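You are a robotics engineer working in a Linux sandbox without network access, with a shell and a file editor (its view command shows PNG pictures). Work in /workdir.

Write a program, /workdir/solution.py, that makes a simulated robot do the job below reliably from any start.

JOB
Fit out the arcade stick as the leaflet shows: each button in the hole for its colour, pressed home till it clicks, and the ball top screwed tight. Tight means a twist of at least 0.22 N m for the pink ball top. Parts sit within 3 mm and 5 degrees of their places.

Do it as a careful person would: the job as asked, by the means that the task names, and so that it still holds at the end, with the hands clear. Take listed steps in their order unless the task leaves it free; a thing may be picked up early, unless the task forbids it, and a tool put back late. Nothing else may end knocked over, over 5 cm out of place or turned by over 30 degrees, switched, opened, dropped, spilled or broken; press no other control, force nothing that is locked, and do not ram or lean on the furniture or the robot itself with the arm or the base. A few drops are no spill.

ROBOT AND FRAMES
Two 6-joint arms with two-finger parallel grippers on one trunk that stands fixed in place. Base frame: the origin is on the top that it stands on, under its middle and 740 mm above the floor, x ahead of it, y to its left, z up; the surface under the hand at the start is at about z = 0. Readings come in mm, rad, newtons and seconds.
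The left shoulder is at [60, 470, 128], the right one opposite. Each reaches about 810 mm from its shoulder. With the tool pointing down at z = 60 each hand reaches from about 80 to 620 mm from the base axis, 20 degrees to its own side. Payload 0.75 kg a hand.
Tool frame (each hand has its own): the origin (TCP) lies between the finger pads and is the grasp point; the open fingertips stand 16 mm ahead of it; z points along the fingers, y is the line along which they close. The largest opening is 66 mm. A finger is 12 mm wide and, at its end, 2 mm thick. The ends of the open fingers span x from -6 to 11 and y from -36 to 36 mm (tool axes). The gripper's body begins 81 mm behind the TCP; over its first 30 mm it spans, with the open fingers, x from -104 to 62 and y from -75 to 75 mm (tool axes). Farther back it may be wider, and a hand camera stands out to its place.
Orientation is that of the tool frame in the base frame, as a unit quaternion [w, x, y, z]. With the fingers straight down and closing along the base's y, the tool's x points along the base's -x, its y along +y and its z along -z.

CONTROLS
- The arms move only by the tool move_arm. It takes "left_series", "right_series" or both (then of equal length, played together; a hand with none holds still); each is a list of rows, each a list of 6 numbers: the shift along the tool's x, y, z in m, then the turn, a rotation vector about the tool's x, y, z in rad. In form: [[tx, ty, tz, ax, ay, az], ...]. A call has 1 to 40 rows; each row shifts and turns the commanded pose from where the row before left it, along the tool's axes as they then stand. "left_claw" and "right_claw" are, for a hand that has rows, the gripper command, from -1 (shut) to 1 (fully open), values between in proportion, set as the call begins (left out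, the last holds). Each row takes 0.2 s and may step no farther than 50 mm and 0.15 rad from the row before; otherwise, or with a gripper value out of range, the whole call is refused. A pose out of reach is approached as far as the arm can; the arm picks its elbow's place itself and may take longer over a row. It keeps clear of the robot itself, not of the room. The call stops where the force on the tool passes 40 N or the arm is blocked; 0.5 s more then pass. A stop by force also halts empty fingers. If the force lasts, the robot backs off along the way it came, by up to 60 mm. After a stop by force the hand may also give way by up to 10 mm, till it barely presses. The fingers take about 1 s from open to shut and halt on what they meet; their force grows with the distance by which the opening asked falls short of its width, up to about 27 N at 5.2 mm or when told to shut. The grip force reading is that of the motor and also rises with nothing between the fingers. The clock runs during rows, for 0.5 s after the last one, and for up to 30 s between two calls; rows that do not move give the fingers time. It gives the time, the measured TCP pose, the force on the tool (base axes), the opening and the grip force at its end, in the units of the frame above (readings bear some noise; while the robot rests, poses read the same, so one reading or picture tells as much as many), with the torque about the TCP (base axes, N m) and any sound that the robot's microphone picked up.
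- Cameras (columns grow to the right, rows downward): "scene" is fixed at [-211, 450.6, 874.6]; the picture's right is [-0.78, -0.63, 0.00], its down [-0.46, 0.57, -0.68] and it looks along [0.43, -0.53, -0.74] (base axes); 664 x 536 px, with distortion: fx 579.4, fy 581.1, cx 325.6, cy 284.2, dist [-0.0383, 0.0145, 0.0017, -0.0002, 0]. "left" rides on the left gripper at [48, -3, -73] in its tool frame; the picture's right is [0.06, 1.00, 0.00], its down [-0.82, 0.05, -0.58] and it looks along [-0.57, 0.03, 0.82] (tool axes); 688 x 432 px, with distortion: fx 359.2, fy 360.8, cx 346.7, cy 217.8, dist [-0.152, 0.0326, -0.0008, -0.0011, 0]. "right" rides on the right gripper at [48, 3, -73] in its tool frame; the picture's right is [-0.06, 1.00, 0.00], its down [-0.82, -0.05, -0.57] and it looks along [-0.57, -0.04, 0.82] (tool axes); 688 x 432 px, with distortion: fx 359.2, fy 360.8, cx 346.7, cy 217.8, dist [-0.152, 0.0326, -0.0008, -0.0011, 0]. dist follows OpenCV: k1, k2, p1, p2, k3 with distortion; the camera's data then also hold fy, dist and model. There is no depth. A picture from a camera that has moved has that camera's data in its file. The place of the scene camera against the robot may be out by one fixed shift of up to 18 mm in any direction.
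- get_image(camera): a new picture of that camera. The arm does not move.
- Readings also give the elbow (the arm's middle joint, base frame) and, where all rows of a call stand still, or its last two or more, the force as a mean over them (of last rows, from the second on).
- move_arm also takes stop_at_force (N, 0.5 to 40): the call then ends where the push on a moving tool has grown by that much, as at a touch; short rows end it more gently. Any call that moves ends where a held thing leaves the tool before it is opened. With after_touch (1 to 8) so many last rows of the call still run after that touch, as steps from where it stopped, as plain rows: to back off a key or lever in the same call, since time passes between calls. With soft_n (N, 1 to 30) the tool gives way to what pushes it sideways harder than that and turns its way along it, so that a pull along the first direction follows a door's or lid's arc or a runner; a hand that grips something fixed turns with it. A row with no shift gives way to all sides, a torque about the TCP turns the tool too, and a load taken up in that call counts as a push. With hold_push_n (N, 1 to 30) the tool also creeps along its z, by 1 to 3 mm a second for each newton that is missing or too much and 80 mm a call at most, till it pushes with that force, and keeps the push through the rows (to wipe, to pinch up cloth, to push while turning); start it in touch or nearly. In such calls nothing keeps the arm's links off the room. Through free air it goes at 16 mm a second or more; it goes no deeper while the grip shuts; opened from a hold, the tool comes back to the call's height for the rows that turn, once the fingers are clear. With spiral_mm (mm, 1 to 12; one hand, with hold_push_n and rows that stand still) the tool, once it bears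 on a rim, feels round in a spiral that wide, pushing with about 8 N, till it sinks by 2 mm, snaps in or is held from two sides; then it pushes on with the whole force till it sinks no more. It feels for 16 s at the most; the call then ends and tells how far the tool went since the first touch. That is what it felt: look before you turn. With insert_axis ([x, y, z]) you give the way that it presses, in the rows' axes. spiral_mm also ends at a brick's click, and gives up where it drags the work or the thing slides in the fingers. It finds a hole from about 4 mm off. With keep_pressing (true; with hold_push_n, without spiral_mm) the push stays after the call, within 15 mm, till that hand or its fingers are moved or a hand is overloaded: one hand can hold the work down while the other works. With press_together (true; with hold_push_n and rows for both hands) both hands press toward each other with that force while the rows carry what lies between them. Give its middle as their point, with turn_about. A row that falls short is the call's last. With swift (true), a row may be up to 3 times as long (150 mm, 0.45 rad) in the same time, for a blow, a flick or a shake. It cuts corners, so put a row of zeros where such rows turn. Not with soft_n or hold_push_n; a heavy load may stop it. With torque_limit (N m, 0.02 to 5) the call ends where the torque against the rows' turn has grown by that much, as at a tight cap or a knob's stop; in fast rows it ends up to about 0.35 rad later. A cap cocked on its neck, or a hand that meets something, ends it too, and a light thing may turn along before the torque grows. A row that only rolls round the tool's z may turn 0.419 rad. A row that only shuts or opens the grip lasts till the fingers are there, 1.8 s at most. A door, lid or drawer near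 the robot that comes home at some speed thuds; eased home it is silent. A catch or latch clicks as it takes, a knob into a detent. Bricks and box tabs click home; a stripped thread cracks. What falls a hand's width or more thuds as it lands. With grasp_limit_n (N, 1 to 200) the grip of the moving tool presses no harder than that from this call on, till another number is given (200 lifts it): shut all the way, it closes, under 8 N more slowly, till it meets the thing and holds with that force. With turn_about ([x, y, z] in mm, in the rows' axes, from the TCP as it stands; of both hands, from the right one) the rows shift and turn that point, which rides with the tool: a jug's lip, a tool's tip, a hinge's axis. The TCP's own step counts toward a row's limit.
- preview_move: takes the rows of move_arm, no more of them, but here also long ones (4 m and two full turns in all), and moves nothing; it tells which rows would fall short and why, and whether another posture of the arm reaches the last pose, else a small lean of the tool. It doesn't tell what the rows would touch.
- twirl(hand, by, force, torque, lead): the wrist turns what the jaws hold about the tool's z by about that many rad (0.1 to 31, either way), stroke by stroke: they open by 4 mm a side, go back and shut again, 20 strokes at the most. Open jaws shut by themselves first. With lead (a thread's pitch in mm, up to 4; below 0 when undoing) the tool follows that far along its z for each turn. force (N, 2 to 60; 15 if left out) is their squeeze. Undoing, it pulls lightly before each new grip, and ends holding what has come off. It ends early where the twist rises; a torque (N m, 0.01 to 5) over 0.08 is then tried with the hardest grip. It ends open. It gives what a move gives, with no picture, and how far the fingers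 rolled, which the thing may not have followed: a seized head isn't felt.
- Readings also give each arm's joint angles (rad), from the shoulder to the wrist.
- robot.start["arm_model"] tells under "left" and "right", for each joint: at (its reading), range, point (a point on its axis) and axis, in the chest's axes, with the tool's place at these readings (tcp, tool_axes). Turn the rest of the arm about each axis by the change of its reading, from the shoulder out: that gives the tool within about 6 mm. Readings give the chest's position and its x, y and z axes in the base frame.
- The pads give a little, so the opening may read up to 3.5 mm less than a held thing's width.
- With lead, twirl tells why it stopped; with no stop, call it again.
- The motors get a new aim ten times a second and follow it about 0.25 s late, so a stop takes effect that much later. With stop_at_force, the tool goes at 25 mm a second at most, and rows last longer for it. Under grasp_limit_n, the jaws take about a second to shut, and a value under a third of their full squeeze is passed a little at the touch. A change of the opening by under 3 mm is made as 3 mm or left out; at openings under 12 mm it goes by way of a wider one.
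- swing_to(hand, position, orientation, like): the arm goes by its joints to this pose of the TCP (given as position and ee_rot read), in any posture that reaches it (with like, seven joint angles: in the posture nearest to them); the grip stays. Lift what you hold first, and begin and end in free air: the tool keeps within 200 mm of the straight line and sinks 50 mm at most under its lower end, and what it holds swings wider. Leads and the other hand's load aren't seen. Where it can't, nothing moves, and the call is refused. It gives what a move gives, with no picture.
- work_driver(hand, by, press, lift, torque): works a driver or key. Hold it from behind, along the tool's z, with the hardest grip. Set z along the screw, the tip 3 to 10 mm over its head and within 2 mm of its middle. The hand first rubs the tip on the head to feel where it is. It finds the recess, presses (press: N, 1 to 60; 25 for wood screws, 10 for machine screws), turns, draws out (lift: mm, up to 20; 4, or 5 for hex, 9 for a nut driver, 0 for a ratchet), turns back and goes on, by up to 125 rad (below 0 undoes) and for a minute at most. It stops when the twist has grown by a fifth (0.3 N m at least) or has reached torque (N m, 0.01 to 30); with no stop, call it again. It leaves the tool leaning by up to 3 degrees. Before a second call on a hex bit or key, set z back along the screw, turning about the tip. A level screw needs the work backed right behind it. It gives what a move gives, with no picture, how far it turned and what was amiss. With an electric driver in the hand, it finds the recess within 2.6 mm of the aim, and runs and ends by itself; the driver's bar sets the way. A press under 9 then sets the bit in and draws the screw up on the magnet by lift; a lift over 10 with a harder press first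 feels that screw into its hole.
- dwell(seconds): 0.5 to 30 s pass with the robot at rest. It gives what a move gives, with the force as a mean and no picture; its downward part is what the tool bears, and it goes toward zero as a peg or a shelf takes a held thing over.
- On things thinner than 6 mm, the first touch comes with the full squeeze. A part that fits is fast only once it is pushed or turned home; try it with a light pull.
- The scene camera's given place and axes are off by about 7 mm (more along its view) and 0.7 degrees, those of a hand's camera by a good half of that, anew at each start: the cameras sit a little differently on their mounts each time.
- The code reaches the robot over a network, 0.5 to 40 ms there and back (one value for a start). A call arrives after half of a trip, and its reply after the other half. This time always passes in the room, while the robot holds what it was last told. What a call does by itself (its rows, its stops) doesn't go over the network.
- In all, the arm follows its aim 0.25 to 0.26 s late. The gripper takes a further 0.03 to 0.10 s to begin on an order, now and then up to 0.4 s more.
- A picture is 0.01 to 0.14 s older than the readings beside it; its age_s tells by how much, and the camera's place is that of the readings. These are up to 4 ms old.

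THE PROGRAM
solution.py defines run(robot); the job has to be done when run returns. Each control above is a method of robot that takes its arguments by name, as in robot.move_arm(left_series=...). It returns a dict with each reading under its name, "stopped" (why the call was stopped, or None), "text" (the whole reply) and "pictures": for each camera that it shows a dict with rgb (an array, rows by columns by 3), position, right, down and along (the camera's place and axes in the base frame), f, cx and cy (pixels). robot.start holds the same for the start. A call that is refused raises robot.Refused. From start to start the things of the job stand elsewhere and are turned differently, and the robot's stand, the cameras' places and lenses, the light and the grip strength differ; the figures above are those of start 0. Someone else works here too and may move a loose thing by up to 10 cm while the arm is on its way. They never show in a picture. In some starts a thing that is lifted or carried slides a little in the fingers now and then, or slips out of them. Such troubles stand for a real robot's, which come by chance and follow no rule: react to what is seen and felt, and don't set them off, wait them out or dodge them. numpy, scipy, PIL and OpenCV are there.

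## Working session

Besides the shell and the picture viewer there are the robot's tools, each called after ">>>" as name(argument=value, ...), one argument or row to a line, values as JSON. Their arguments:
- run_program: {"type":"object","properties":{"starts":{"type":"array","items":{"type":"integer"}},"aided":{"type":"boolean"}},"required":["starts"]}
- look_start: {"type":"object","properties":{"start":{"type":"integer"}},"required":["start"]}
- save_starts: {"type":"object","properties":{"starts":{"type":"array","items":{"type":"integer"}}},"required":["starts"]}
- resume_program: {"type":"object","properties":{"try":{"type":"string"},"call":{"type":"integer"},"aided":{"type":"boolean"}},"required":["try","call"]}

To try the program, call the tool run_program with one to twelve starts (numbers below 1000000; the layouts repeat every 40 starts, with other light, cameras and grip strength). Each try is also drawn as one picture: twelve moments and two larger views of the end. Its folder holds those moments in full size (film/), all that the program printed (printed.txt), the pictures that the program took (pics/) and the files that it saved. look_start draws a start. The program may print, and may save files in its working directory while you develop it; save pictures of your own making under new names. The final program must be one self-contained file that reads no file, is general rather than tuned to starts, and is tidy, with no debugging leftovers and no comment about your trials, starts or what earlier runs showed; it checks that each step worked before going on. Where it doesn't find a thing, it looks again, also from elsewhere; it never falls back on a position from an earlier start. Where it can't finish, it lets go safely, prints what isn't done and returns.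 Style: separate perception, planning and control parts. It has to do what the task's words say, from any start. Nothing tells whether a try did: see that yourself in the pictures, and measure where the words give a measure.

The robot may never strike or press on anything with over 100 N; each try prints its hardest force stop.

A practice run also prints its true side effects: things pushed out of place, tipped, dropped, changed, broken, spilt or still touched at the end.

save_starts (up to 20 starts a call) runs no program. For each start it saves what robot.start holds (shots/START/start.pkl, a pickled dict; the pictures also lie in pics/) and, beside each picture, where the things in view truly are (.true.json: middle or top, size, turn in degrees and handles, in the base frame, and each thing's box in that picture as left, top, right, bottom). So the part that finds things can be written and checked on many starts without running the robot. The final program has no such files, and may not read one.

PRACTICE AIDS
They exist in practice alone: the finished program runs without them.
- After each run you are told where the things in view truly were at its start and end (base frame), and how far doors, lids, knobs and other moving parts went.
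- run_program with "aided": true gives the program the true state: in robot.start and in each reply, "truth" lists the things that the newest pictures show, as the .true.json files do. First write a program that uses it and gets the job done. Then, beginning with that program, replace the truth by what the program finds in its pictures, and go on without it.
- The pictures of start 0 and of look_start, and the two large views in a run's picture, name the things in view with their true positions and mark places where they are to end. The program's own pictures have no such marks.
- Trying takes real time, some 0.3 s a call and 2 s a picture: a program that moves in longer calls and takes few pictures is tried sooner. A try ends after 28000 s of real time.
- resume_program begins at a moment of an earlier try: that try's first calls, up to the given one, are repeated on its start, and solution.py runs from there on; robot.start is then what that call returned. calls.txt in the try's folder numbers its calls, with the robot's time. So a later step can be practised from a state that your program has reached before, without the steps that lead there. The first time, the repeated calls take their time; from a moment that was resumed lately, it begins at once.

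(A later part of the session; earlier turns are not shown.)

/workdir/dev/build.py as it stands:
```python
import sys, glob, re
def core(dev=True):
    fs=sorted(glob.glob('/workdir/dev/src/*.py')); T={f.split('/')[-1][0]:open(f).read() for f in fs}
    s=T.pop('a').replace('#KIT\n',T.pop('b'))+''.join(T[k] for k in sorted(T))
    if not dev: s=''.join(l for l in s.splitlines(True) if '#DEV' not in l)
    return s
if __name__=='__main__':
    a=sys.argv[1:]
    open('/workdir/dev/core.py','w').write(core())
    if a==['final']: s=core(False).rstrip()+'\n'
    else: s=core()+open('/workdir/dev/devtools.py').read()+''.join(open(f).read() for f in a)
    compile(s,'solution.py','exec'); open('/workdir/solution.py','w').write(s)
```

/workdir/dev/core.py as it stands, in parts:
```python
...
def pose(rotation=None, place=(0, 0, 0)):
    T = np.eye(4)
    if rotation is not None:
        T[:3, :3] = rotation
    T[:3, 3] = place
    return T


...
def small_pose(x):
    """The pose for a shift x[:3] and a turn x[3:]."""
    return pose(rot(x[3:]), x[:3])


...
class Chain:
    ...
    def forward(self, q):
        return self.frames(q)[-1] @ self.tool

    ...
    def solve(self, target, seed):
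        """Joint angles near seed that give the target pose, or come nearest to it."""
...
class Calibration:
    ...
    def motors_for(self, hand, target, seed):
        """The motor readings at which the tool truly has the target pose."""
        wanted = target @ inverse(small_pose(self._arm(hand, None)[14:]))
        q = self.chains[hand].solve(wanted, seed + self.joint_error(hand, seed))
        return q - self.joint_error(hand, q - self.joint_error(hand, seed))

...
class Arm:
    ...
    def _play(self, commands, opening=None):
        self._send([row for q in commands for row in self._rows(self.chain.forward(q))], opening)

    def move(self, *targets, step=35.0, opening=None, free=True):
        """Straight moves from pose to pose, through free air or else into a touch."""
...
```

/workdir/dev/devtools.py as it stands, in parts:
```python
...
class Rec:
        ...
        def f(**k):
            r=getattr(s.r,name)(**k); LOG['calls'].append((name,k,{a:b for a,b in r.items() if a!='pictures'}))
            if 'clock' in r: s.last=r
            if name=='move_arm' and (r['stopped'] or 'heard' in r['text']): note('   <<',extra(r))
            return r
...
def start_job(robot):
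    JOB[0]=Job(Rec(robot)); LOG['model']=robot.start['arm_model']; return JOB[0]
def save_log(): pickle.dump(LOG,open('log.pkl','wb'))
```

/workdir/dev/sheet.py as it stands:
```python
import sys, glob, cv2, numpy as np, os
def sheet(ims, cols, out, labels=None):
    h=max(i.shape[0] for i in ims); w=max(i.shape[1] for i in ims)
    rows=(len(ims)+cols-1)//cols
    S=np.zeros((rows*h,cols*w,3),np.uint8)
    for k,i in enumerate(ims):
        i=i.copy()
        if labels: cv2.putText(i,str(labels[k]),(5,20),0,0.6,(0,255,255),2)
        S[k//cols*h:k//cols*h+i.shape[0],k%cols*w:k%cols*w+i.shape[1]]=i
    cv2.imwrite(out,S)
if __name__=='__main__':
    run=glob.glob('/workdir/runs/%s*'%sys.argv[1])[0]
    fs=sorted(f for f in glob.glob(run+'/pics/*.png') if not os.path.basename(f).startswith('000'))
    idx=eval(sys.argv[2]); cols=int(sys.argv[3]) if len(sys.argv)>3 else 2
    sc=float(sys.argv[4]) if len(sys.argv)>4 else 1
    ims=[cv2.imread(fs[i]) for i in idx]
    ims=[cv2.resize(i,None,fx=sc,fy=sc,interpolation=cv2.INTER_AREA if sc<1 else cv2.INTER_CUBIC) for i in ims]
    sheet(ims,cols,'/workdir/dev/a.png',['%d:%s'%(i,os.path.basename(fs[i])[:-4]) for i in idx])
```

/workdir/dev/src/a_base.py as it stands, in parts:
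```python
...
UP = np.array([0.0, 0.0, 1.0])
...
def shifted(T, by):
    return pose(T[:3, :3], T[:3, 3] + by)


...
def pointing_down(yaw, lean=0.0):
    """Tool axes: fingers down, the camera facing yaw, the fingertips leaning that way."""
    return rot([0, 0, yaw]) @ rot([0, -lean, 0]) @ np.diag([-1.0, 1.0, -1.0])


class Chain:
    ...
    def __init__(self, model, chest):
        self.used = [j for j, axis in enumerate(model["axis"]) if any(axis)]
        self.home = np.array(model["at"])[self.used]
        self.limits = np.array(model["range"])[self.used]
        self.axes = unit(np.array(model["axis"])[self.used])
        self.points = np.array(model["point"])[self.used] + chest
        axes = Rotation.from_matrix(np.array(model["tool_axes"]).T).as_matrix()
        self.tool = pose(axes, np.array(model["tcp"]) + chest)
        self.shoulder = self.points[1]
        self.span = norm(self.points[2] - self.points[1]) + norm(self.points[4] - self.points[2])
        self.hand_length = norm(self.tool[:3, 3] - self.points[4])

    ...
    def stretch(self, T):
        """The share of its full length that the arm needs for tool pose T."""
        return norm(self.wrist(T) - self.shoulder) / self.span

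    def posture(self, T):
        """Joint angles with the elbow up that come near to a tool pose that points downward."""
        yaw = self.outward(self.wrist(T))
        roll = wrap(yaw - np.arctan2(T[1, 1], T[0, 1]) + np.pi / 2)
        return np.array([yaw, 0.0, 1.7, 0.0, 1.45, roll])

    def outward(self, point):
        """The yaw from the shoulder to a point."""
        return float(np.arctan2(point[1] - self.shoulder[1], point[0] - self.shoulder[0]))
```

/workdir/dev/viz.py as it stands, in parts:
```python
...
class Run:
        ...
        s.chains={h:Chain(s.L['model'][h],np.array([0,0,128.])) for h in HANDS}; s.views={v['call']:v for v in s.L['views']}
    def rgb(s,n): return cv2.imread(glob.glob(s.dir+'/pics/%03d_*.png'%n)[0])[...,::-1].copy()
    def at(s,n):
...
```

View /workdir/dev/a.png

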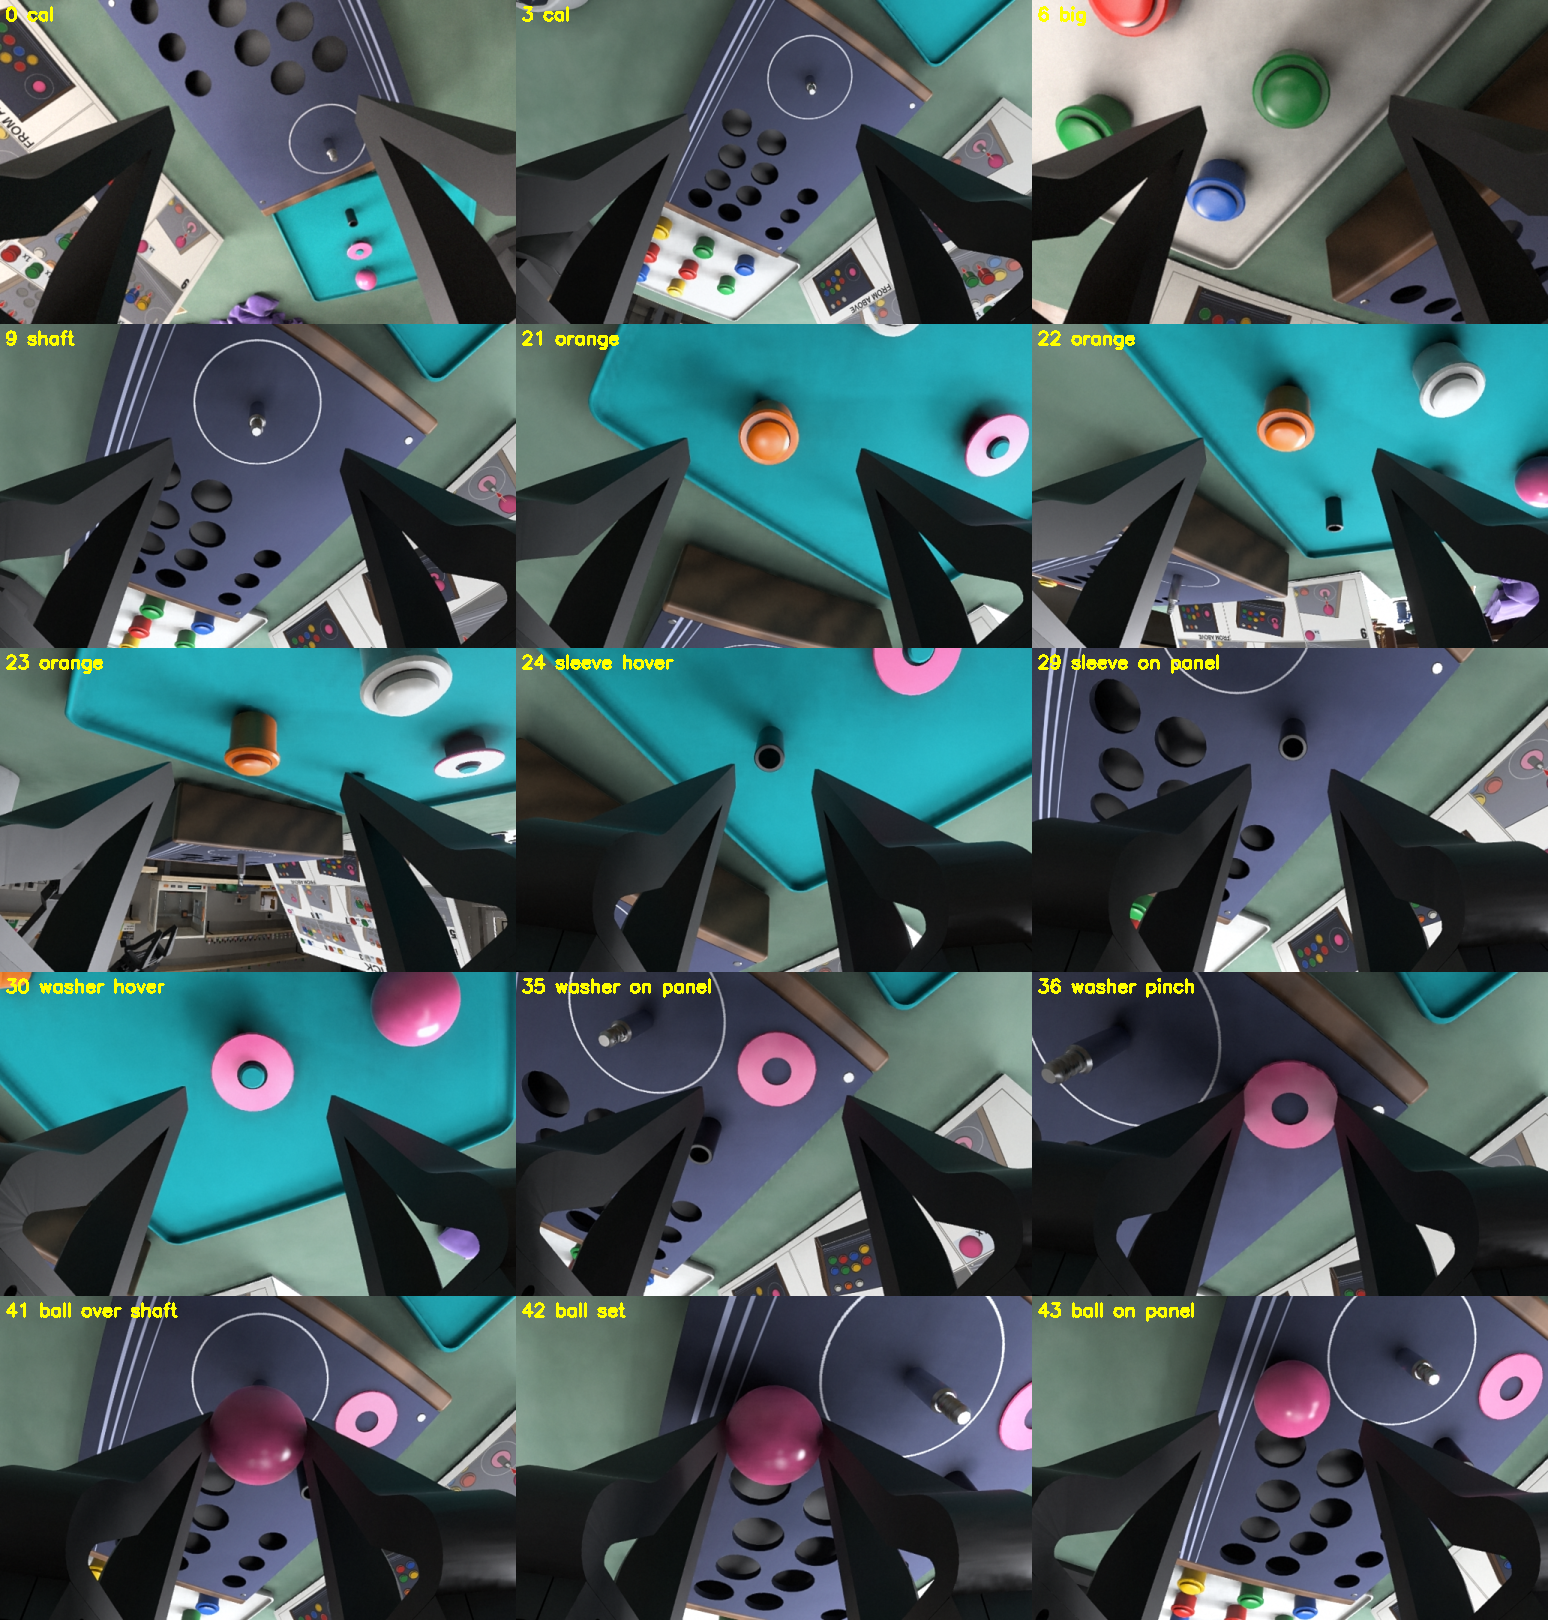

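```bash
cd /workdir && ls runs/014_start0/pics | head -20; ls runs/014_start0/pics | wc -l; ls runs/014_start0/pics | tail -4; python3 - <<'E'
import sys; sys.path.insert(0,'/workdir/dev')
from viz import *
R=Run('014')
print(R.chains['left'].axes, R.chains['left'].limits, R.chains['left'].home)
print(sorted(R.views))
# replay right-arm command
ch=R.chains['right']; S=pickle.load(open('shots/0/start.pkl','rb'))
def jq(r,h='right'):
    w,x,y,z=r[h+'_ee_rot']; T=pose(Rotation.from_quat([x,y,z,w]).as_matrix(),r[h+'_position']); return ch.solve(T,np.array(r[h+'_joint angles'])[ch.used])
q=jq(S); C=ch.forward(q); np.set_printoptions(precision=1)
for n,(name,k,r) in enumerate(R.calls,1):
    if name=='move_arm' and 'right_series' in k:
        for row in k['right_series']: C=C@small_pose(np.array(row)*[1000,1000,1000,1,1,1])
        q0=q; q=jq(r); c=ch.solve(C,q)
        if n>=236: print(n,len(k['right_series']),'dq',1000*(q-q0),'lead',1000*(c-q),'F',r['right_contact_force'])
    elif name=='get_image' and n>=236: print(n,'    pic dq',1000*(R.views[n]['q']-q))
E
```

```text
000_left.json
000_left.png
000_right.json
000_right.png
000_scene.json
000_scene.png
002_right.json
002_right.png
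005_right.json
005_right.png
008_right.json
008_right.png
012_left.json
012_left.png
014_left.json
014_left.png
018_left.json
018_left.png
020_left.json
020_left.png
200
323_right.json
323_right.png
325_right.json
325_right.png
[[ 0.    0.   -1.  ]
 [-0.    1.    0.  ]
 [-0.    1.    0.  ]
 [-1.   -0.    0.09]
 [-0.    1.   -0.  ]
 [ 0.01  0.    1.  ]] [[-3.05  3.05]
 [-1.82  1.22]
 [ 0.03  3.11]
 [-3.05  3.05]
 [-1.83  2.2 ]
 [-3.05  3.05]] [-0.   -0.07  1.73  0.    1.49 -0.  ]
[2, 4, 6, 9, 11, 14, 16, 18, 20, 22, 24, 26, 28, 31, 33, 35, 37, 39, 41, 43, 45, 47, 49, 51, 54, 57, 59, 62, 64, 66, 68, 70, 72, 74, 76, 78, 80, 82, 84, 87, 91, 96, 99, 102, 107, 109, 114, 117, 120, 123, 126, 129, 132, 136, 144, 146, 151, 158, 160, 164, 169, 172, 175, 178, 180, 182, 185, 187, 196, 202, 209, 213, 216, 218, 220, 223, 225, 233, 237, 240, 242, 245, 248, 250, 253, 255, 257, 260, 263, 266, 269, 272, 275, 278, 280, 283, 285]
236 24 dq [  650.5   617.1 -1128.2    -2.7   522.4    -7.7] lead [  3.1  -0.3   3.1  20.3   1.  -10.5] F [1.2, 1.9, 2.1]
237     pic dq [ 0.1 -0.1  0.2  0.3 -0.8 -0.6]
238 7 dq [ -5.2  -1.   13.5   1.9 -25.1  -6. ] lead [ 6.1 -0.7  4.5 12.3 -2.7 -1.7] F [0.7, -0.2, 1.1]
239 7 dq [ 3.4  0.6  0.1  0.6 -3.6  7.6] lead [ 5.2 -2.8  6.2 16.1 -2.8 -4.8] F [-0.4, -2.7, 1.2]
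240     pic dq [ 0.7  2.9 -4.  -0.1  3.3 -0.1]
241 7 dq [-2.  -1.4  1.9  9.3 -1.2 -4.2] lead [ 6.6 -3.2  8.7 11.  -5.3 -3.3] F [0.7, 0.6, 2.8]
242     pic dq [ 0.3  3.4 -5.7 -0.5  3.8 -0.2]
243 7 dq [  3.9   3.6  -4.6 -14.3  -2.5   7.3] lead [  2.   -5.6  10.4  24.2  -1.6 -12.1] F [-0.3, -1.9, 1.6]
244 7 dq [ -7.1  -5.    4.2  21.9   4.8 -14.9] lead [ 5.4 -2.7  8.4 12.7 -4.1 -4.5] F [0.1, 1.0, 1.8]
245     pic dq [ 0.6  1.3 -1.9 -0.3  0.9  0.4]
246 7 dq [  5.8  -0.5   6.6 -16.8  -6.   10.6] lead [ 2.5 -1.6  2.3 21.4 -0.6 -9. ] F [-0.3, -1.2, 1.7]
247 7 dq [-2.1  2.7 -7.9  4.3  0.4 -3.1] lead [ 2.5 -3.2  5.  22.9  1.8 -9.1] F [-0.6, -1.3, 0.7]
248     pic dq [-0.1  2.4 -3.7  0.9  2.2  0.1]
249 7 dq [-2.3 -6.6  5.7 10.  -2.5 -3. ] lead [ 5.3  2.3  1.1 12.9  5.5 -5.2] F [1.2, 1.2, 3.0]
250     pic dq [ 0.7  2.8 -5.3 -0.2  3.7  0. ]
251 7 dq [  2.5  12.  -10.   -8.9  14.8   3.1] lead [ 4.4 -5.5  7.8 16.7 -5.2 -6.5] F [-0.5, -0.9, 1.3]
252 7 dq [ -3.6 -11.8   9.9   5.4 -12.7  -5. ] lead [ 7.5  0.7  2.9 13.3 -0.7 -2.2] F [0.1, 0.5, 2.4]
253     pic dq [-0.3  1.9 -3.1  2.1  2.4  0.1]
254 6 dq [  1.7   5.9  14.2  -0.6 -17.4   1.2] lead [  4.1   8.1  11.5  17.  -18.8  -4.7] F [-1.8, -2.8, 16.6]
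255     pic dq [-0.1  1.3 -3.   0.7  0.8  0.1]
256 3 dq [  0.9  -1.9 -18.9  -1.6  26.2   2.1] lead [  3.3 -40.8  -5.4  18.7   2.4  -6.7] F [-0.4, -1.0, -3.7]
257     pic dq [ 0.6  2.  -3.1 -0.   1.   0.4]
258 7 dq [  4.8  58.1 -84.7  -4.4  96.9   2.1] lead [ 2.2 -4.8  1.5 17.7 -4.6 -4.4] F [-2.0, -5.6, 0.3]
259 7 dq [-2.8 -8.3 -0.9  0.2 -9.7  5.4] lead [  0.8  -0.2   0.4  21.1   3.4 -11.1] F [0.0, -1.7, 2.2]
260     pic dq [ 0.2  3.  -4.8 -0.4  3.1 -0.3]
261 7 dq [ -8.6   4.1  -7.5  16.   15.1 -16.4] lead [ 6.7 -1.4  6.7 10.6 -5.  -1.9] F [0.5, -1.0, 1.2]
262 7 dq [  6.1  -1.7   8.1 -16.4 -10.8   8.5] lead [ 5.3 -0.5  4.  18.8 -0.1 -3.6] F [1.3, 0.9, 1.9]
263     pic dq [ 0.8  0.7 -1.9 -0.8  1.7  1. ]
264 7 dq [ 1.8 -5.7  9.6  7.  -8.1  0.4] lead [ 4.9  4.7 -5.1 12.9  9.7 -1.7] F [1.0, 0.2, 2.3]
265 7 dq [  1.6  12.7 -16.7 -10.2  21.8   6.4] lead [ 3.  -3.5  3.7 19.2 -3.4 -6.6] F [-2.8, -3.4, 0.9]
266     pic dq [ 0.1  3.  -5.4  0.4  3.5 -1.1]
267 7 dq [ -5.2 -10.5   8.6  11.8 -16.7 -10.1] lead [ 6.4  3.4 -3.2 12.2  8.  -0.4] F [-0.8, 0.9, 1.3]
268 7 dq [  4.1   8.3 -10.9  -6.1  15.5   5.4] lead [ 4.9 -0.4  3.2 13.3  0.3 -1.2] F [0.3, -0.4, 2.5]
269     pic dq [ 0.2  2.2 -3.8  0.3  3.   1.3]
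270 7 dq [-3.4 -3.4  5.5  3.  -8.6 -1.3] lead [ 5.9  0.2  4.6 14.2  0.7 -2.1] F [1.1, 0.9, 1.9]
271 7 dq [ 2.9  5.  -3.9 -2.3  2.6  5. ] lead [ 3.7 -4.4  9.8 17.1 -2.2 -7.7] F [0.5, 0.8, 1.5]
272     pic dq [ 0.5  0.9 -2.1  0.1  1.8 -0.8]
273 7 dq [  0.4  -8.   19.7  -2.8 -12.3  -4. ] lead [ 1.9 -1.3 -4.2 21.5  7.4 -8. ] F [-2.2, -4.5, 0.2]
274 7 dq [ -4.    3.3 -22.5   9.8  20.3  -5. ] lead [ 4.3 -3.2  7.9 15.6 -5.5 -3.8] F [-0.3, -0.3, 2.0]
275     pic dq [ 0.1  3.1 -5.5  0.1  4.9  0.6]
276 7 dq [  1.8  -2.8   9.   -5.8 -12.1   5.2] lead [ 4.2 -2.6  9.1 17.3 -4.7 -5.8] F [1.0, 1.3, 2.6]
277 5 dq [  1.5   1.2  20.7  -2.6 -22.6   1.2] lead [  1.9   7.   13.1  20.4 -17.9  -7.4] F [-1.4, -2.4, 16.7]
278     pic dq [ 0.7  1.9 -3.5 -0.1  2.  -0.6]
279 3 dq [  0.6  -1.8 -21.3  -1.5  28.5   1.6] lead [  1.3 -43.2   1.2  21.9  -2.7  -9.1] F [0.3, -0.4, -3.1]
280     pic dq [ 0.1  1.9 -3.3  0.7  1.7 -1.3]
281 7 dq [ -5.8  58.  -91.5  11.5  96.5 -11.5] lead [ 3.8 -6.3 15.  17.9 -8.9 -3. ] F [-0.1, -0.6, 1.6]
282 7 dq [-3.4 -7.7 14.4  7.7 -9.  -1.8] lead [ 6.8 -1.5  5.3 11.3 -2.2  1. ] F [1.3, 1.3, 2.4]
283     pic dq [ 0.4  2.  -2.7 -0.3  2.1 -0.7]
284 5 dq [  1.4  10.7  18.8  -2.5 -30.2   0.3] lead [ 4.6 -2.6  9.5 15.1 -3.5 -1.3] F [1.6, 1.3, 2.3]
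285     pic dq [ 0.5  2.  -2.7  0.3  1.4  0.6]
286 1 dq [ 0.5  0.6  2.9 -0.5 -0.7  2.1] lead [ 4.1 -3.1  6.6 15.7 -2.7 -3.5] F [1.1, 1.6, 2.7]
287 5 dq [ -0.4 -11.8 -54.2  -0.7  73.2   0.1] lead [  4.4 -46.8  -1.7  16.4  -0.3  -3.5] F [1.3, -0.1, -3.9]
288 1 dq [ 4.  -3.6  0.2 -4.5 -0.9  2.7] lead [  0.4 -43.2  -1.9  20.9   0.6  -6.2] F [2.7, 5.6, -2.3]
289 5 dq [ -1.   28.4   1.9   2.8 -29.6  -0.8] lead [-1.   0.2 -7.9 18.3 -0.8 -5.4] F [-3.4, -5.4, 0.2]
290 4 dq [ -0.2   5.1   6.8  -0.4 -16.3  -2.5] lead [ 1.8 13.6 14.4 15.6 -1.  -1. ] F [3.0, 6.4, 16.3]
291 4 dq [  0.9  -7.4 -33.7  -3.7  50.3   3.2] lead [ -1.8 -44.7  -3.5  22.5   1.2  -1.3] F [0.3, 3.0, -2.4]
```

```bash
cd /workdir && cat dev/e2b.py; cut -c1-200 runs/012_start3/printed.txt | head -70; ls runs/012_start3; cat runs/014_start0/calls.txt | head -20 | cut -c1-200
```

```text
def run(robot):
    S=robot.start; ch={h:Chain(S['arm_model'][h],np.array([0,0,128.])) for h in HANDS}; cal=Calibration(ch); R=Rec(robot)
    a=Arm(R,'right',cal); c=a.chain
    def show(t): T=c.forward(a.q); print(t,T[:3,3],rotvec(pointing_down(0).T@T[:3,:3])*1000)
    a.send([[0,0.01,0,0,0,0.05]]); show('begin')
    for i in range(3): a.send([[0,0.000149,0,0,0,0]]*40); show('y +5.96 or +4')
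    for i in range(2): a.send([[0,0.00051,0,0,0,0]]*40); show('y +20.4 or +20 or 40')
    for i in range(2): a.send([[0,0,0,0,0,0.00149]]*40); show('roll 59.6 or 60 or 40')
    for i in range(2): a.send([[0,0,0,0,0,0.000249]]*40); show('roll 9.96 or 8 or 0')
right [250, -380, 140] [2.1 1.8 2.4 1.3 1.4 0.6 1.  1.1 1.3 1.1 0.6 0.7] [-2.01  4.28  1.19 -2.26  0.14 -3.21] [0.77 1.16 1.15 0.66 0.65 0.81]
right [300, -150, 140] [4.  2.7 0.7 0.1 2.9 1.3 1.7 0.9 1.7 1.4 1.4 1.5] [ 0.34 -5.78 -1.05  2.73  2.1  -0.97] [0.74 1.15 1.14 0.69 0.72 0.93]
right [280, -40, 140] [1.9 1.5 6.  2.9 1.5 1.2 0.8 1.4 1.3 1.  1.7 1.7] [-2.07 -3.26  4.7   6.77 -2.19 -6.27] [0.67 0.89 1.13 0.58 0.69 0.9 ]
right [290, 20, 140] [2.7 1.3 1.1 1.4 0.4 0.8 0.8 0.8 1.1 1.2 1.2 0.4] [-1.75 -5.91  3.67  8.4  -3.4  -3.03] [0.67 0.86 1.1  0.58 0.64 0.91]
left [250, 380, 140] [1.9 2.1 2.4 1.  1.1 1.1 0.7 1.6 0.6 0.4 0.8 0.8] [-3.25  4.54  1.86  6.53  1.53 -5.99] [0.91 1.26 0.86 0.54 0.53 0.76]
left [300, 150, 140] [4.6 0.8 1.5 0.9 3.3 0.9 1.5 1.7 1.9 1.  1.  1.1] [-2.23 -3.63  2.1  14.29  0.59 -6.39] [0.9  1.09 0.92 0.4  0.56 0.94]
left [280, 40, 140] [3.4 3.  1.9 2.2 3.2 2.  1.7 1.3 2.4 0.7 1.6 1. ] [ -3.68 -12.55   7.96  15.53  -5.71  -4.23] [0.82 1.03 0.93 0.41 0.57 0.87]
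left [290, -20, 140] [2.7 1.5 3.  2.  2.6 1.4 0.9 1.5 1.6 1.7 3.7 0.8] [-3.05 -9.22  4.62 16.97 -6.26 -1.49] [0.77 0.97 0.9  0.41 0.49 0.9 ]
calls.txt
film
film.png
log.pkl
pics
printed.txt
solution.py
1 5.0 s move_arm
2 5.0 s get_image
3 9.1 s move_arm
4 9.2 s get_image
5 14.3 s move_arm
6 14.4 s get_image
7 18.6 s move_arm
8 22.9 s move_arm
9 22.9 s get_image
10 27.3 s move_arm
11 27.3 s get_image
12 33.9 s move_arm
13 34.7 s move_arm
14 34.7 s get_image
15 36.7 s move_arm
16 36.8 s get_image
17 38.4 s move_arm
18 38.5 s get_image
19 40.3 s move_arm
20 40.3 s get_image
```

```bash
cd /workdir && python3 - <<'E'
p='/workdir/dev/src/a_base.py'; s=open(p).read()
s=s.replace('''        return np.array([yaw, 0.0, 1.7, 0.0, 1.45, roll])''','''        return np.array([yaw * self.sense, 0.0, 1.7, 0.0, 1.45, roll * self.sense])''')
s=s.replace('''        self.shoulder = self.points[1]
''','''        self.shoulder = self.points[1]
        self.sense = np.sign(self.axes[0, 2])  # the two arms are mirror images
''')
open(p,'w').write(s)
p='/workdir/dev/viz.py'; s=open(p).read()
s=s.replace('''    def rgb(s,n): return cv2.imread(glob.glob(s.dir+'/pics/%03d_*.png'%n)[0])[...,::-1].copy()''','''        files=[f for f in sorted(glob.glob(s.dir+'/pics/*.png'),key=lambda f:int(f.split('/')[-1].split('_')[0])) if '/000_' not in f]
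        shots=[n for n,c in enumerate(s.calls,1) if c[0]=='get_image']; s.file=dict(zip(shots[::-1],files[::-1]))
    def rgb(s,n): return cv2.imread(s.file[n])[...,::-1].copy()''')
open(p,'w').write(s)
E
cat > dev/e5.py <<'E'
def run(robot):
    J=start_job(robot); a=J.arms['right']; c=a.chain; cal=J.bench.calibration; np.set_printoptions(precision=1)
    try:
      for P in ([290,-60,150],[260,-150,150]):
        T=pose(pointing_down(c.outward(P)),P); a.move(T); goal=cal.motors_for('right',T,a.q)
        descent=goal-cal.motors_for('right',shifted(T,8*UP),goal); way=np.where(np.abs(descent)>0.002,np.sign(descent),1)
        print('POSE',P,c.stretch(T),'descent',1000*descent,way)
        lead=a.friction.lead(goal,way); back=a.friction.lead(goal,-way); print('model',1000*lead,1000*back)
        def show(t,cmd): print(t,'lead',1000*(cmd-a.q),'err',1000*(a.q-goal),'mm',(c.forward(a.q)[:3,3]-T[:3,3]).round(1))
        def appr(size,shares,hold=2,d=0):
            ru=way*np.maximum(np.abs(descent),size)
            a._play([goal+d-ru+back]*hold+[goal+d-s*ru+lead for s in shares])
        for i in range(5): appr(0.012,(0.75,0.5,0.28,0.1,0)); show('A',goal+lead)
        for i in range(2): a._play([goal+lead]); show('still',goal+lead)
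        for i in range(1,13): cmd=goal+lead+way*0.0015*i; a._play([cmd]); show('creep',cmd)
        for i in range(1,13): cmd=goal+back+way*(0.018-0.0015*i); a._play([cmd]); show('back',cmd)
        for i in range(5): d=way*0.001*i; appr(0.012,(0.75,0.5,0.28,0.1,0),d=d); show('A+',goal+lead+d)
        for i in range(5): d=way*0.001*i; appr(0.024,(0.7,0.4,0.2,0.08,0.02,0),3,d=d); show('B+',goal+lead+d)
        for i in range(5): d=way*0.001*i; appr(0.012,(0,),3,d=d); show('step+',goal+lead+d)
    except Exception: traceback.print_exc(file=sys.stdout)
    finally: save_log()
E
python3 dev/build.py dev/e5.py
```

```text
(no output)
```

>>> run_program(
  starts=[0],
  aided=true,
)

```text
start 0: the program ran to its end; ended at 122 s after 94 calls; force stops 0; side effects: none; picture: runs/015_start0/film.png
truly, at the start (base frame, mm): arcade stick case middle [290.0, -51.0, 44.0], turned -90.0 degrees; shaft sleeve middle [303.0, 179.0, 17.0], turned -100.0 degrees; dust washer middle [316.0, 253.0, 17.0], turned -100.0 degrees; red arcade button middle [300.0, -355.0, 18.0], turned -90.0 degrees; yellow arcade button middle [225.0, -280.0, 18.0], turned -90.0 degrees; green arcade button middle [375.0, -355.0, 18.0], turned -90.0 degrees; blue arcade button middle [225.0, -430.0, 18.0], turned -90.0 degrees; yellow arcade button middle [300.0, -430.0, 18.0], turned -90.0 degrees; blue arcade button middle [375.0, -280.0, 18.0], turned -90.0 degrees; red arcade button middle [225.0, -355.0, 18.0], turned -90.0 degrees; green arcade button middle [300.0, -280.0, 18.0], turned -90.0 degrees; small white button middle [218.0, 271.0, 18.0], turned -100.0 degrees; small orange button middle [204.0, 197.0, 18.0], turned -100.0 degrees; small white button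 middle [231.0, 345.0, 18.0], turned -100.0 degrees; pink ball top middle [329.0, 327.0, 20.0], turned -100.0 degrees; purple t-shirt middle [592.0, 438.0, 44.0], its own corners (two of the hem, then the upper outer ends) [[498.0, 430.0, 3.0], [602.0, 456.0, 2.0], [511.0, 309.0, 12.0], [523.0, 497.0, 1.0]], the middle of its top edge [702.0, 406.0, 5.0], 12% lying open
truly, at the end (base frame, mm): arcade stick case middle [290.0, -51.0, 44.0], turned -90.0 degrees; shaft sleeve middle [303.0, 179.0, 17.0], turned -100.0 degrees; dust washer middle [316.0, 253.0, 17.0], turned -100.0 degrees; red arcade button middle [300.0, -355.0, 18.0], turned -90.0 degrees; yellow arcade button middle [225.0, -280.0, 18.0], turned -90.0 degrees; green arcade button middle [375.0, -355.0, 18.0], turned -90.0 degrees; blue arcade button middle [225.0, -430.0, 18.0], turned -90.0 degrees; yellow arcade button middle [300.0, -430.0, 18.0], turned -90.0 degrees; blue arcade button middle [375.0, -280.0, 18.0], turned -90.0 degrees; red arcade button middle [225.0, -355.0, 18.0], turned -90.0 degrees; green arcade button middle [300.0, -280.0, 18.0], turned -90.0 degrees; small white button middle [218.0, 271.0, 18.0], turned -100.0 degrees; small orange button middle [204.0, 197.0, 18.0], turned -100.0 degrees; small white button middle [231.0, 345.0, 18.0], turned -100.0 degrees; pink ball top middle [329.0, 327.0, 20.0], turned -100.0 degrees; purple t-shirt middle [592.0, 438.0, 44.0], its own corners (two of the hem, then the upper outer ends) [[498.0, 430.0, 3.0], [602.0, 456.0, 2.0], [511.0, 309.0, 12.0], [523.0, 497.0, 1.0]], the middle of its top edge [702.0, 406.0, 5.0], 12% lying open
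4.9] mm [-4.9  1.3 -7.2]
back lead [ -0.7 -23.5  -8.    2.9   1.4  -4. ] err [ 7.1  7.1 10.8  6.1 -7.4  9.1] mm [-4.   0.9 -5.8]
back lead [ -2.4 -25.2  -8.6   7.    3.6  -7. ] err [ 7.3  7.2  9.9  0.5 -8.2 10.6] mm [-2.9  0.7 -5.6]
back lead [ -3.8 -25.2 -10.2   6.5   5.6  -8.7] err [ 7.2  5.8 10.  -0.5 -8.6 10.8] mm [-2.7  0.6 -5.1]
back lead [ -4.  -26.1 -10.5   5.    5.2  -8.9] err [ 5.9  5.1  8.8 -0.5 -6.8  9.5] mm [-2.3  0.3 -4.5]
back lead [ -3.2 -26.9 -11.5   6.4   6.3  -8.9] err [ 3.7  4.4  8.3 -3.4 -6.4  7.9] mm [-1.1 -0.4 -4.1]
back lead [ -4.2 -28.2 -11.6   6.7   5.2 -10.3] err [ 3.1  4.2  6.9 -5.2 -3.7  7.8] mm [-0.7 -0.8 -3.6]
back lead [ -5.5 -27.2 -12.2   9.    5.8 -12.5] err [ 2.9  1.8  6.  -9.  -2.9  8.6] mm [-0.  -1.2 -2.4]
back lead [ -6.2 -28.2 -11.2   7.5   4.4 -13.2] err [ 2.1  1.3  3.5 -9.   0.1  7.7] mm [ 0.3 -1.3 -1.5]
back lead [ -6.  -27.6 -12.7   9.8   6.3 -13.9] err [  0.4  -0.8   3.5 -12.8  -0.3   6.9] mm [ 1.5 -2.  -0.7]
A+ lead [ 0.   2.8  4.8 13.4 -5.1 -5.8] err [  1.2  -6.2  -2.  -10.4   2.3   8. ] mm [ 1.3 -0.9  2.9]
A+ lead [ 0.4  2.7  0.1 14.4  0.8 -2.9] err [  1.8  -5.1   3.8 -10.4  -4.6   6. ] mm [ 1.  -0.9  0.8]
A+ lead [-0.4  1.5  5.6 16.2 -5.3 -2.1] err [  3.6  -2.9  -0.7 -11.2   0.5   6.2] mm [ 0.7 -0.4  1.3]
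A+ lead [ -2.7   2.6  -2.1  17.2   2.3 -10.7] err [  6.9  -3.    8.  -11.2  -8.   15.9] mm [-0.7 -0.3 -1.2]
A+ lead [-3.2 -1.5  6.8 18.  -6.1 -6.6] err [  8.4   2.1   0.1 -11.   -0.7  12.8] mm [-0.8  0.7 -0.8]
B+ lead [-1.3  0.5  2.6 16.2  0.2 -5.2] err [  2.5  -3.9   0.3 -13.2  -3.    7.3] mm [ 1.6 -0.5  1.4]
B+ lead [-1.   4.4 -0.5 15.4  1.3 -4.4] err [  3.2  -6.8   4.4 -11.4  -5.1   7.6] mm [ 0.7 -0.8  1.3]
B+ lead [-0.2  5.9 -1.8 12.8  4.1 -2.8] err [ 3.4 -7.3  6.7 -7.8 -8.9  7. ] mm [ 0.1 -0.3  0.8]
B+ lead [ 1.1  3.7 -1.1 14.6  3.9 -1.8] err [ 3.1 -4.   7.  -8.6 -9.7  6.9] mm [ 0.4 -0.3 -0.5]
B+ lead [-3.7  1.3  1.8 17.2 -1.2 -8.6] err [  8.9  -0.7   5.1 -10.2  -5.6  14.8] mm [-1.3  0.5 -1.2]
step+ lead [-1.1  5.8 -3.2 13.7  4.4 -6.1] err [  2.3  -9.2   6.1 -10.7  -7.2   8.3] mm [ 0.8 -1.   1.7]
step+ lead [-2.1  8.  -5.1 14.7  5.1 -7.2] err [  4.3 -10.4   9.  -10.7  -8.9  10.3] mm [-0.1 -1.   1.3]
step+ lead [-3.6  8.7 -5.8 16.5  3.3 -9.9] err [  6.8 -10.1  10.7 -11.5  -8.1  14. ] mm [-1.1 -1.1  0.7]
step+ lead [-0.1  7.4 -1.  10.8 -2.4 -6.4] err [ 4.3 -7.7  6.9 -4.8 -3.4 11.6] mm [-1.3 -0.8  0.9]
step+ lead [-1.4  4.4 -0.1 17.5  2.2 -9.2] err [  6.6  -3.7   6.9 -10.5  -8.9  15.4] mm [-0.5  0.1 -0.6]
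```

```bash
cd /workdir && cat runs/015_start0/printed.txt | head -64
```

```text
POSE [290, -60, 150] 0.8578687303652033 descent [ -0.    2.7  22.5   0.  -25.2  -0. ] [ 1.  1.  1.  1. -1.  1.]
model [ 0.7 -3.2  6.9  3.  -9.8  2.4] [ -6.3 -37.6  -7.2  -3.    1.9  -6.7]
A lead [ 1.  -2.1  2.6 15.  -2.1  3.6] err [ -0.4  -1.2   4.2 -12.   -7.7  -1.1] mm [ 2.5 -0.8 -0.7]
A lead [-0.9  1.4  0.2 15.  -3.2  1.7] err [  1.5  -4.6   6.7 -12.   -6.6   0.8] mm [ 1.3 -1.1  0.2]
A lead [ 2.  -1.7 -1.  13.  -2.3  4.7] err [ -1.3  -1.6   7.8 -10.   -7.4  -2.3] mm [ 2.1 -1.6 -1.6]
A lead [ 1.4 -5.2  7.2 15.7 -6.3  3.9] err [ -0.7   1.9  -0.3 -12.7  -3.5  -1.4] mm [ 2.9 -0.7 -0.8]
A lead [-2.6 -4.   8.7 18.5 -8.3 -0.4] err [  3.3   0.8  -1.8 -15.5  -1.5   2.9] mm [ 1.7 -0.1  0.2]
still lead [-2.8 -3.9  7.9 18.5 -7.6 -0.6] err [  3.5   0.7  -1.  -15.5  -2.2   3.1] mm [ 1.6 -0.1 -0. ]
still lead [-2.3 -3.1  5.6 16.8 -5.1  0.1] err [  2.9  -0.1   1.3 -13.8  -4.7   2.4] mm [ 1.5 -0.1 -0.3]
creep lead [-1.  -2.4  6.8 18.3 -5.4  1.4] err [  3.1   0.7   1.6 -13.8  -5.9   2.6] mm [ 1.5  0.1 -0.8]
creep lead [-0.2 -5.6  4.9 15.  -3.1 -0.1] err [ 3.9  5.4  5.  -9.  -9.7  5.6] mm [ 0.4  0.8 -4. ]
creep lead [ 1.  -4.3  6.4 16.5 -4.4  1.1] err [ 4.2  5.6  5.  -9.  -9.9  5.9] mm [ 0.3  0.9 -4.1]
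creep lead [-0.7 -3.8  5.1 18.7 -4.8  1. ] err [  7.4   6.6   7.7  -9.7 -10.9   7.5] mm [-1.1  1.2 -5.4]
creep lead [ 1.1 -1.6  4.2 16.7 -2.6 -3. ] err [  7.1   5.9  10.2  -6.2 -14.7  12.9] mm [-1.5  1.6 -5.8]
creep lead [-1.3 -1.2  1.6 18.9 -1.8 -8.2] err [ 10.9   6.9  14.2  -6.9 -17.   19.6] mm [-3.2  2.  -7.5]
creep lead [ 0.5 -4.9  2.4 15.2 -5.8 -5.8] err [ 10.7  12.2  15.   -1.7 -14.5  18.8] mm [ -4.3   1.9 -10.2]
creep lead [ 0.2 -4.3  3.9 16.  -3.7 -6. ] err [ 12.4  13.   15.   -1.  -18.1  20.4] mm [ -4.8   3.  -10.6]
creep lead [-1.2 -2.7  4.2 18.5 -2.4 -7.5] err [ 15.3  12.9  16.1  -2.  -20.8  23.5] mm [ -5.7   3.8 -10.9]
creep lead [ 0.2 -2.3  4.6 18.9 -3.3 -6. ] err [ 15.5  14.1  17.3  -0.9 -21.5  23.5] mm [ -6.    3.8 -11.8]
creep lead [-0.7 -5.   0.8 15.1 -3.9 -6.2] err [ 17.8  18.3  22.5   4.4 -22.4  25.1] mm [ -8.4   3.9 -15.3]
creep lead [ 0.7 -4.4  2.7 15.6 -6.6 -4.6] err [ 17.9  19.2  22.2   5.4 -21.2  25.1] mm [ -8.7   3.9 -15.6]
back lead [ -3.3 -39.5  -9.    9.3   3.6  -1.1] err [ 13.5  18.4  18.3   4.2 -18.2  10.9] mm [ -6.5   3.1 -14.1]
back lead [ -4.4 -39.   -6.3   8.9   0.6  -3.3] err [ 13.1  16.4  14.1   3.1 -13.7  11.7] mm [ -6.1   3.  -11.9]
back lead [ -3.4 -39.8  -5.2   7.4  -1.2  -2.4] err [ 10.7  15.7  11.5   3.1 -10.4   9.2] mm [ -5.1   2.4 -10.8]
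back lead [ -2.  -36.7  -8.6   4.5   3.1  -0.8] err [  7.7  11.1  13.4   4.5 -13.2   6.1] mm [-4.1  1.9 -9.2]
back lead [ -0.6 -38.6  -3.5   3.8  -4.5   0.5] err [ 4.9 11.5  6.7  3.7 -4.1  3.4] mm [-2.9  1.  -7.4]
back lead [ -3.2 -37.6  -5.1  13.3  -2.4  -0.6] err [ 5.9  9.   6.9 -7.3 -4.7  3. ] mm [-1.4  0.2 -6.3]
back lead [ -4.6 -39.5  -4.8  11.8  -2.5  -2. ] err [ 5.8  9.4  5.1 -7.3 -3.2  2.9] mm [-1.3  0.3 -5.9]
back lead [ -6.1 -40.6  -3.9  10.3  -3.7  -3.5] err [ 5.8  9.   2.7 -7.3 -0.4  2.8] mm [-1.3  0.3 -5. ]
back lead [ -7.5 -40.4  -4.7   9.8  -2.9  -5.1] err [ 5.8  7.3  1.9 -8.3  0.3  2.9] mm [-1.1  0.2 -4. ]
back lead [ -5.9 -41.1  -3.5   9.4  -3.2  -3.5] err [ 2.6  6.5 -0.8 -9.4  2.1 -0.2] mm [ 0.5 -0.4 -2.8]
back lead [ -5.1 -39.   -6.6   8.2   0.8  -2.8] err [ 0.4  2.9  0.9 -9.7 -0.4 -2.4] mm [ 1.5 -0.9 -1.6]
back lead [ -3.4 -38.6  -5.7   6.    0.8  -0.9] err [-2.9  1.  -1.5 -9.   1.1 -5.7] mm [ 2.8 -1.4 -0. ]
A+ lead [-1.1  0.1  2.2 14.3 -1.2 -5.7] err [  1.8  -3.4   4.7 -11.3  -8.6   8.2] mm [ 1.5 -0.2  0.2]
A+ lead [ 1.4 -1.6  3.9 14.3 -1.8 -3.1] err [  0.2  -0.6   4.  -10.3  -9.    6.5] mm [ 2.1 -0.2 -0.9]
A+ lead [ 1.  -3.5  4.4 14.  -5.7 -6. ] err [ 1.6  2.3  4.5 -9.  -6.1 10.5] mm [ 1.  -0.3 -2.4]
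A+ lead [ 0.5  1.8 -1.  15.3 -0.1 -3.9] err [  3.2  -2.   10.9  -9.3 -12.7   9.4] mm [ 0.3 -0.2 -2.3]
A+ lead [-3.6 -0.8  3.3 17.  -3.6 -6.4] err [  8.2   1.6   7.6 -10.  -10.2  12.8] mm [-1.5  1.2 -3. ]
B+ lead [-1.  -5.   8.6 14.  -6.9 -3.8] err [  1.7   1.7  -1.7 -11.   -2.9   6.3] mm [ 1.7  0.2 -0.3]
B+ lead [-1.6  1.   1.3 15.3 -0.2 -3.5] err [  3.2  -3.3   6.5 -11.3 -10.5   6.9] mm [ 0.9  0.1 -0.4]
B+ lead [-0.4 -0.7  0.7 17.1  0.5 -2.4] err [  3.   -0.5   8.2 -12.1 -12.2   6.8] mm [ 1.1 -0.  -2.2]
B+ lead [ 0.3  1.2  0.2 17.3  2.7  0.1] err [  3.3  -1.4   9.6 -11.3 -15.5   5.3] mm [ 1.   0.4 -2.2]
B+ lead [ 2.3  0.3  2.5 13.5 -1.8  2.7] err [  2.3   0.5   8.3  -6.5 -11.9   3.8] mm [ 0.4  0.3 -2.7]
step+ lead [ 2.   2.   1.5 15.3 -0.7 -5.5] err [ -1.3  -5.3   5.3 -12.3  -9.1   7.9] mm [ 2.9 -1.1  0.9]
step+ lead [ 4.4  2.1 -0.3  8.1 -0.  -2.2] err [ -2.7  -4.4   8.2  -4.1 -10.8   5.6] mm [ 1.9 -0.9 -0.4]
step+ lead [ 0.8 -0.6  5.9 16.3 -2.1 -3.8] err [  1.9  -0.6   3.  -11.3  -9.7   8.3] mm [ 1.8  0.4 -0.6]
step+ lead [ 4.1  3.9  3.4 11.8 -4.5  1.8] err [-0.4 -4.1  6.5 -5.8 -8.2  3.7] mm [ 1.2 -0.6  0. ]
step+ lead [ 3.8  3.8  3.1 12.5 -7.6  4.3] err [ 0.8 -3.   7.8 -5.5 -6.2  2.1] mm [ 0.3 -0.9 -0.9]
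POSE [260, -150, 150] 0.7223714134218573 descent [ -0.    5.9  19.7   0.  -25.6  -0. ] [ 1.  1.  1.  1. -1.  1.]
model [ 1.2 -3.4  2.9  3.  -2.8  2.2] [ -5.6 -28.4  -9.2  -3.    6.   -6.9]
A lead [ 0.7  4.5 -2.5 14.4  2.3 -0. ] err [  0.5  -7.9   5.4 -11.4  -5.1   2.2] mm [ 1.4 -1.6  1.4]
A lead [-0.5  4.2 -2.2 13.4  0.5 -8.2] err [  1.7  -7.6   5.1 -10.4  -3.2  10.3] mm [ 0.7 -1.5  1.4]
A lead [-1.   2.9  3.3 13.4 -3.7 -8.7] err [  2.2  -6.2  -0.5 -10.4   0.9  10.8] mm [ 0.9 -0.8  2.5]
A lead [-0.2  2.1  6.3 16.2 -5.2 -5.8] err [  1.4  -5.5  -3.4 -13.2   2.4   7.9] mm [ 1.9 -0.8  3.1]
A lead [-1.9  1.3  3.6 17.  -4.4 -5.9] err [  3.1  -4.7  -0.8 -14.    1.6   8.1] mm [ 1.2 -1.   2. ]
still lead [-3.3  0.3  1.8 15.2 -0.6 -7. ] err [  4.5  -3.7   1.1 -12.2  -2.2   9.1] mm [ 0.6 -0.3  1.1]
still lead [-2.5  1.2 -0.  13.4  1.3 -5.7] err [  3.7  -4.6   2.9 -10.4  -4.1   7.9] mm [ 0.5 -0.4  0.9]
creep lead [-0.9  2.8 -4.5 14.9  5.7 -4.2] err [  3.6  -4.7   8.9 -10.4 -10.    7.8] mm [ 0.3 -0.8 -0.8]
creep lead [ 0.7  3.4 -4.1 10.8  4.7 -3. ] err [  3.5  -3.8  10.   -4.8 -10.5   8.1] mm [-0.7 -0.4 -1.5]
creep lead [ 0.6  3.1 -1.1 13.1  0.7 -1.5] err [ 5.1 -2.   8.5 -5.6 -8.   8.2] mm [-1.1 -0.2 -1.7]
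creep lead [ 0.1  4.1  0.4 14.6 -0.3 -2. ] err [ 7.1 -1.5  8.5 -5.6 -8.5 10.2] mm [-1.7  0.3 -1.9]
creep lead [ 0.6  4.4 -1.6 16.1  3.  -1.5] err [  8.1  -0.2  12.   -5.6 -13.3  11.2] mm [-2.   0.5 -3.4]
creep lead [-0.7  3.5 -1.8 12.   4.1 -3.2] err [ 10.9   2.1  13.7   0.  -15.9  14.4] mm [-3.8  1.7 -4.8]
creep lead [ 0.7  3.8  0.5 12.5  1.2 -1.5] err [ 11.    3.3  12.9   1.  -14.5  14.2] mm [-4.   1.8 -5. ]
```

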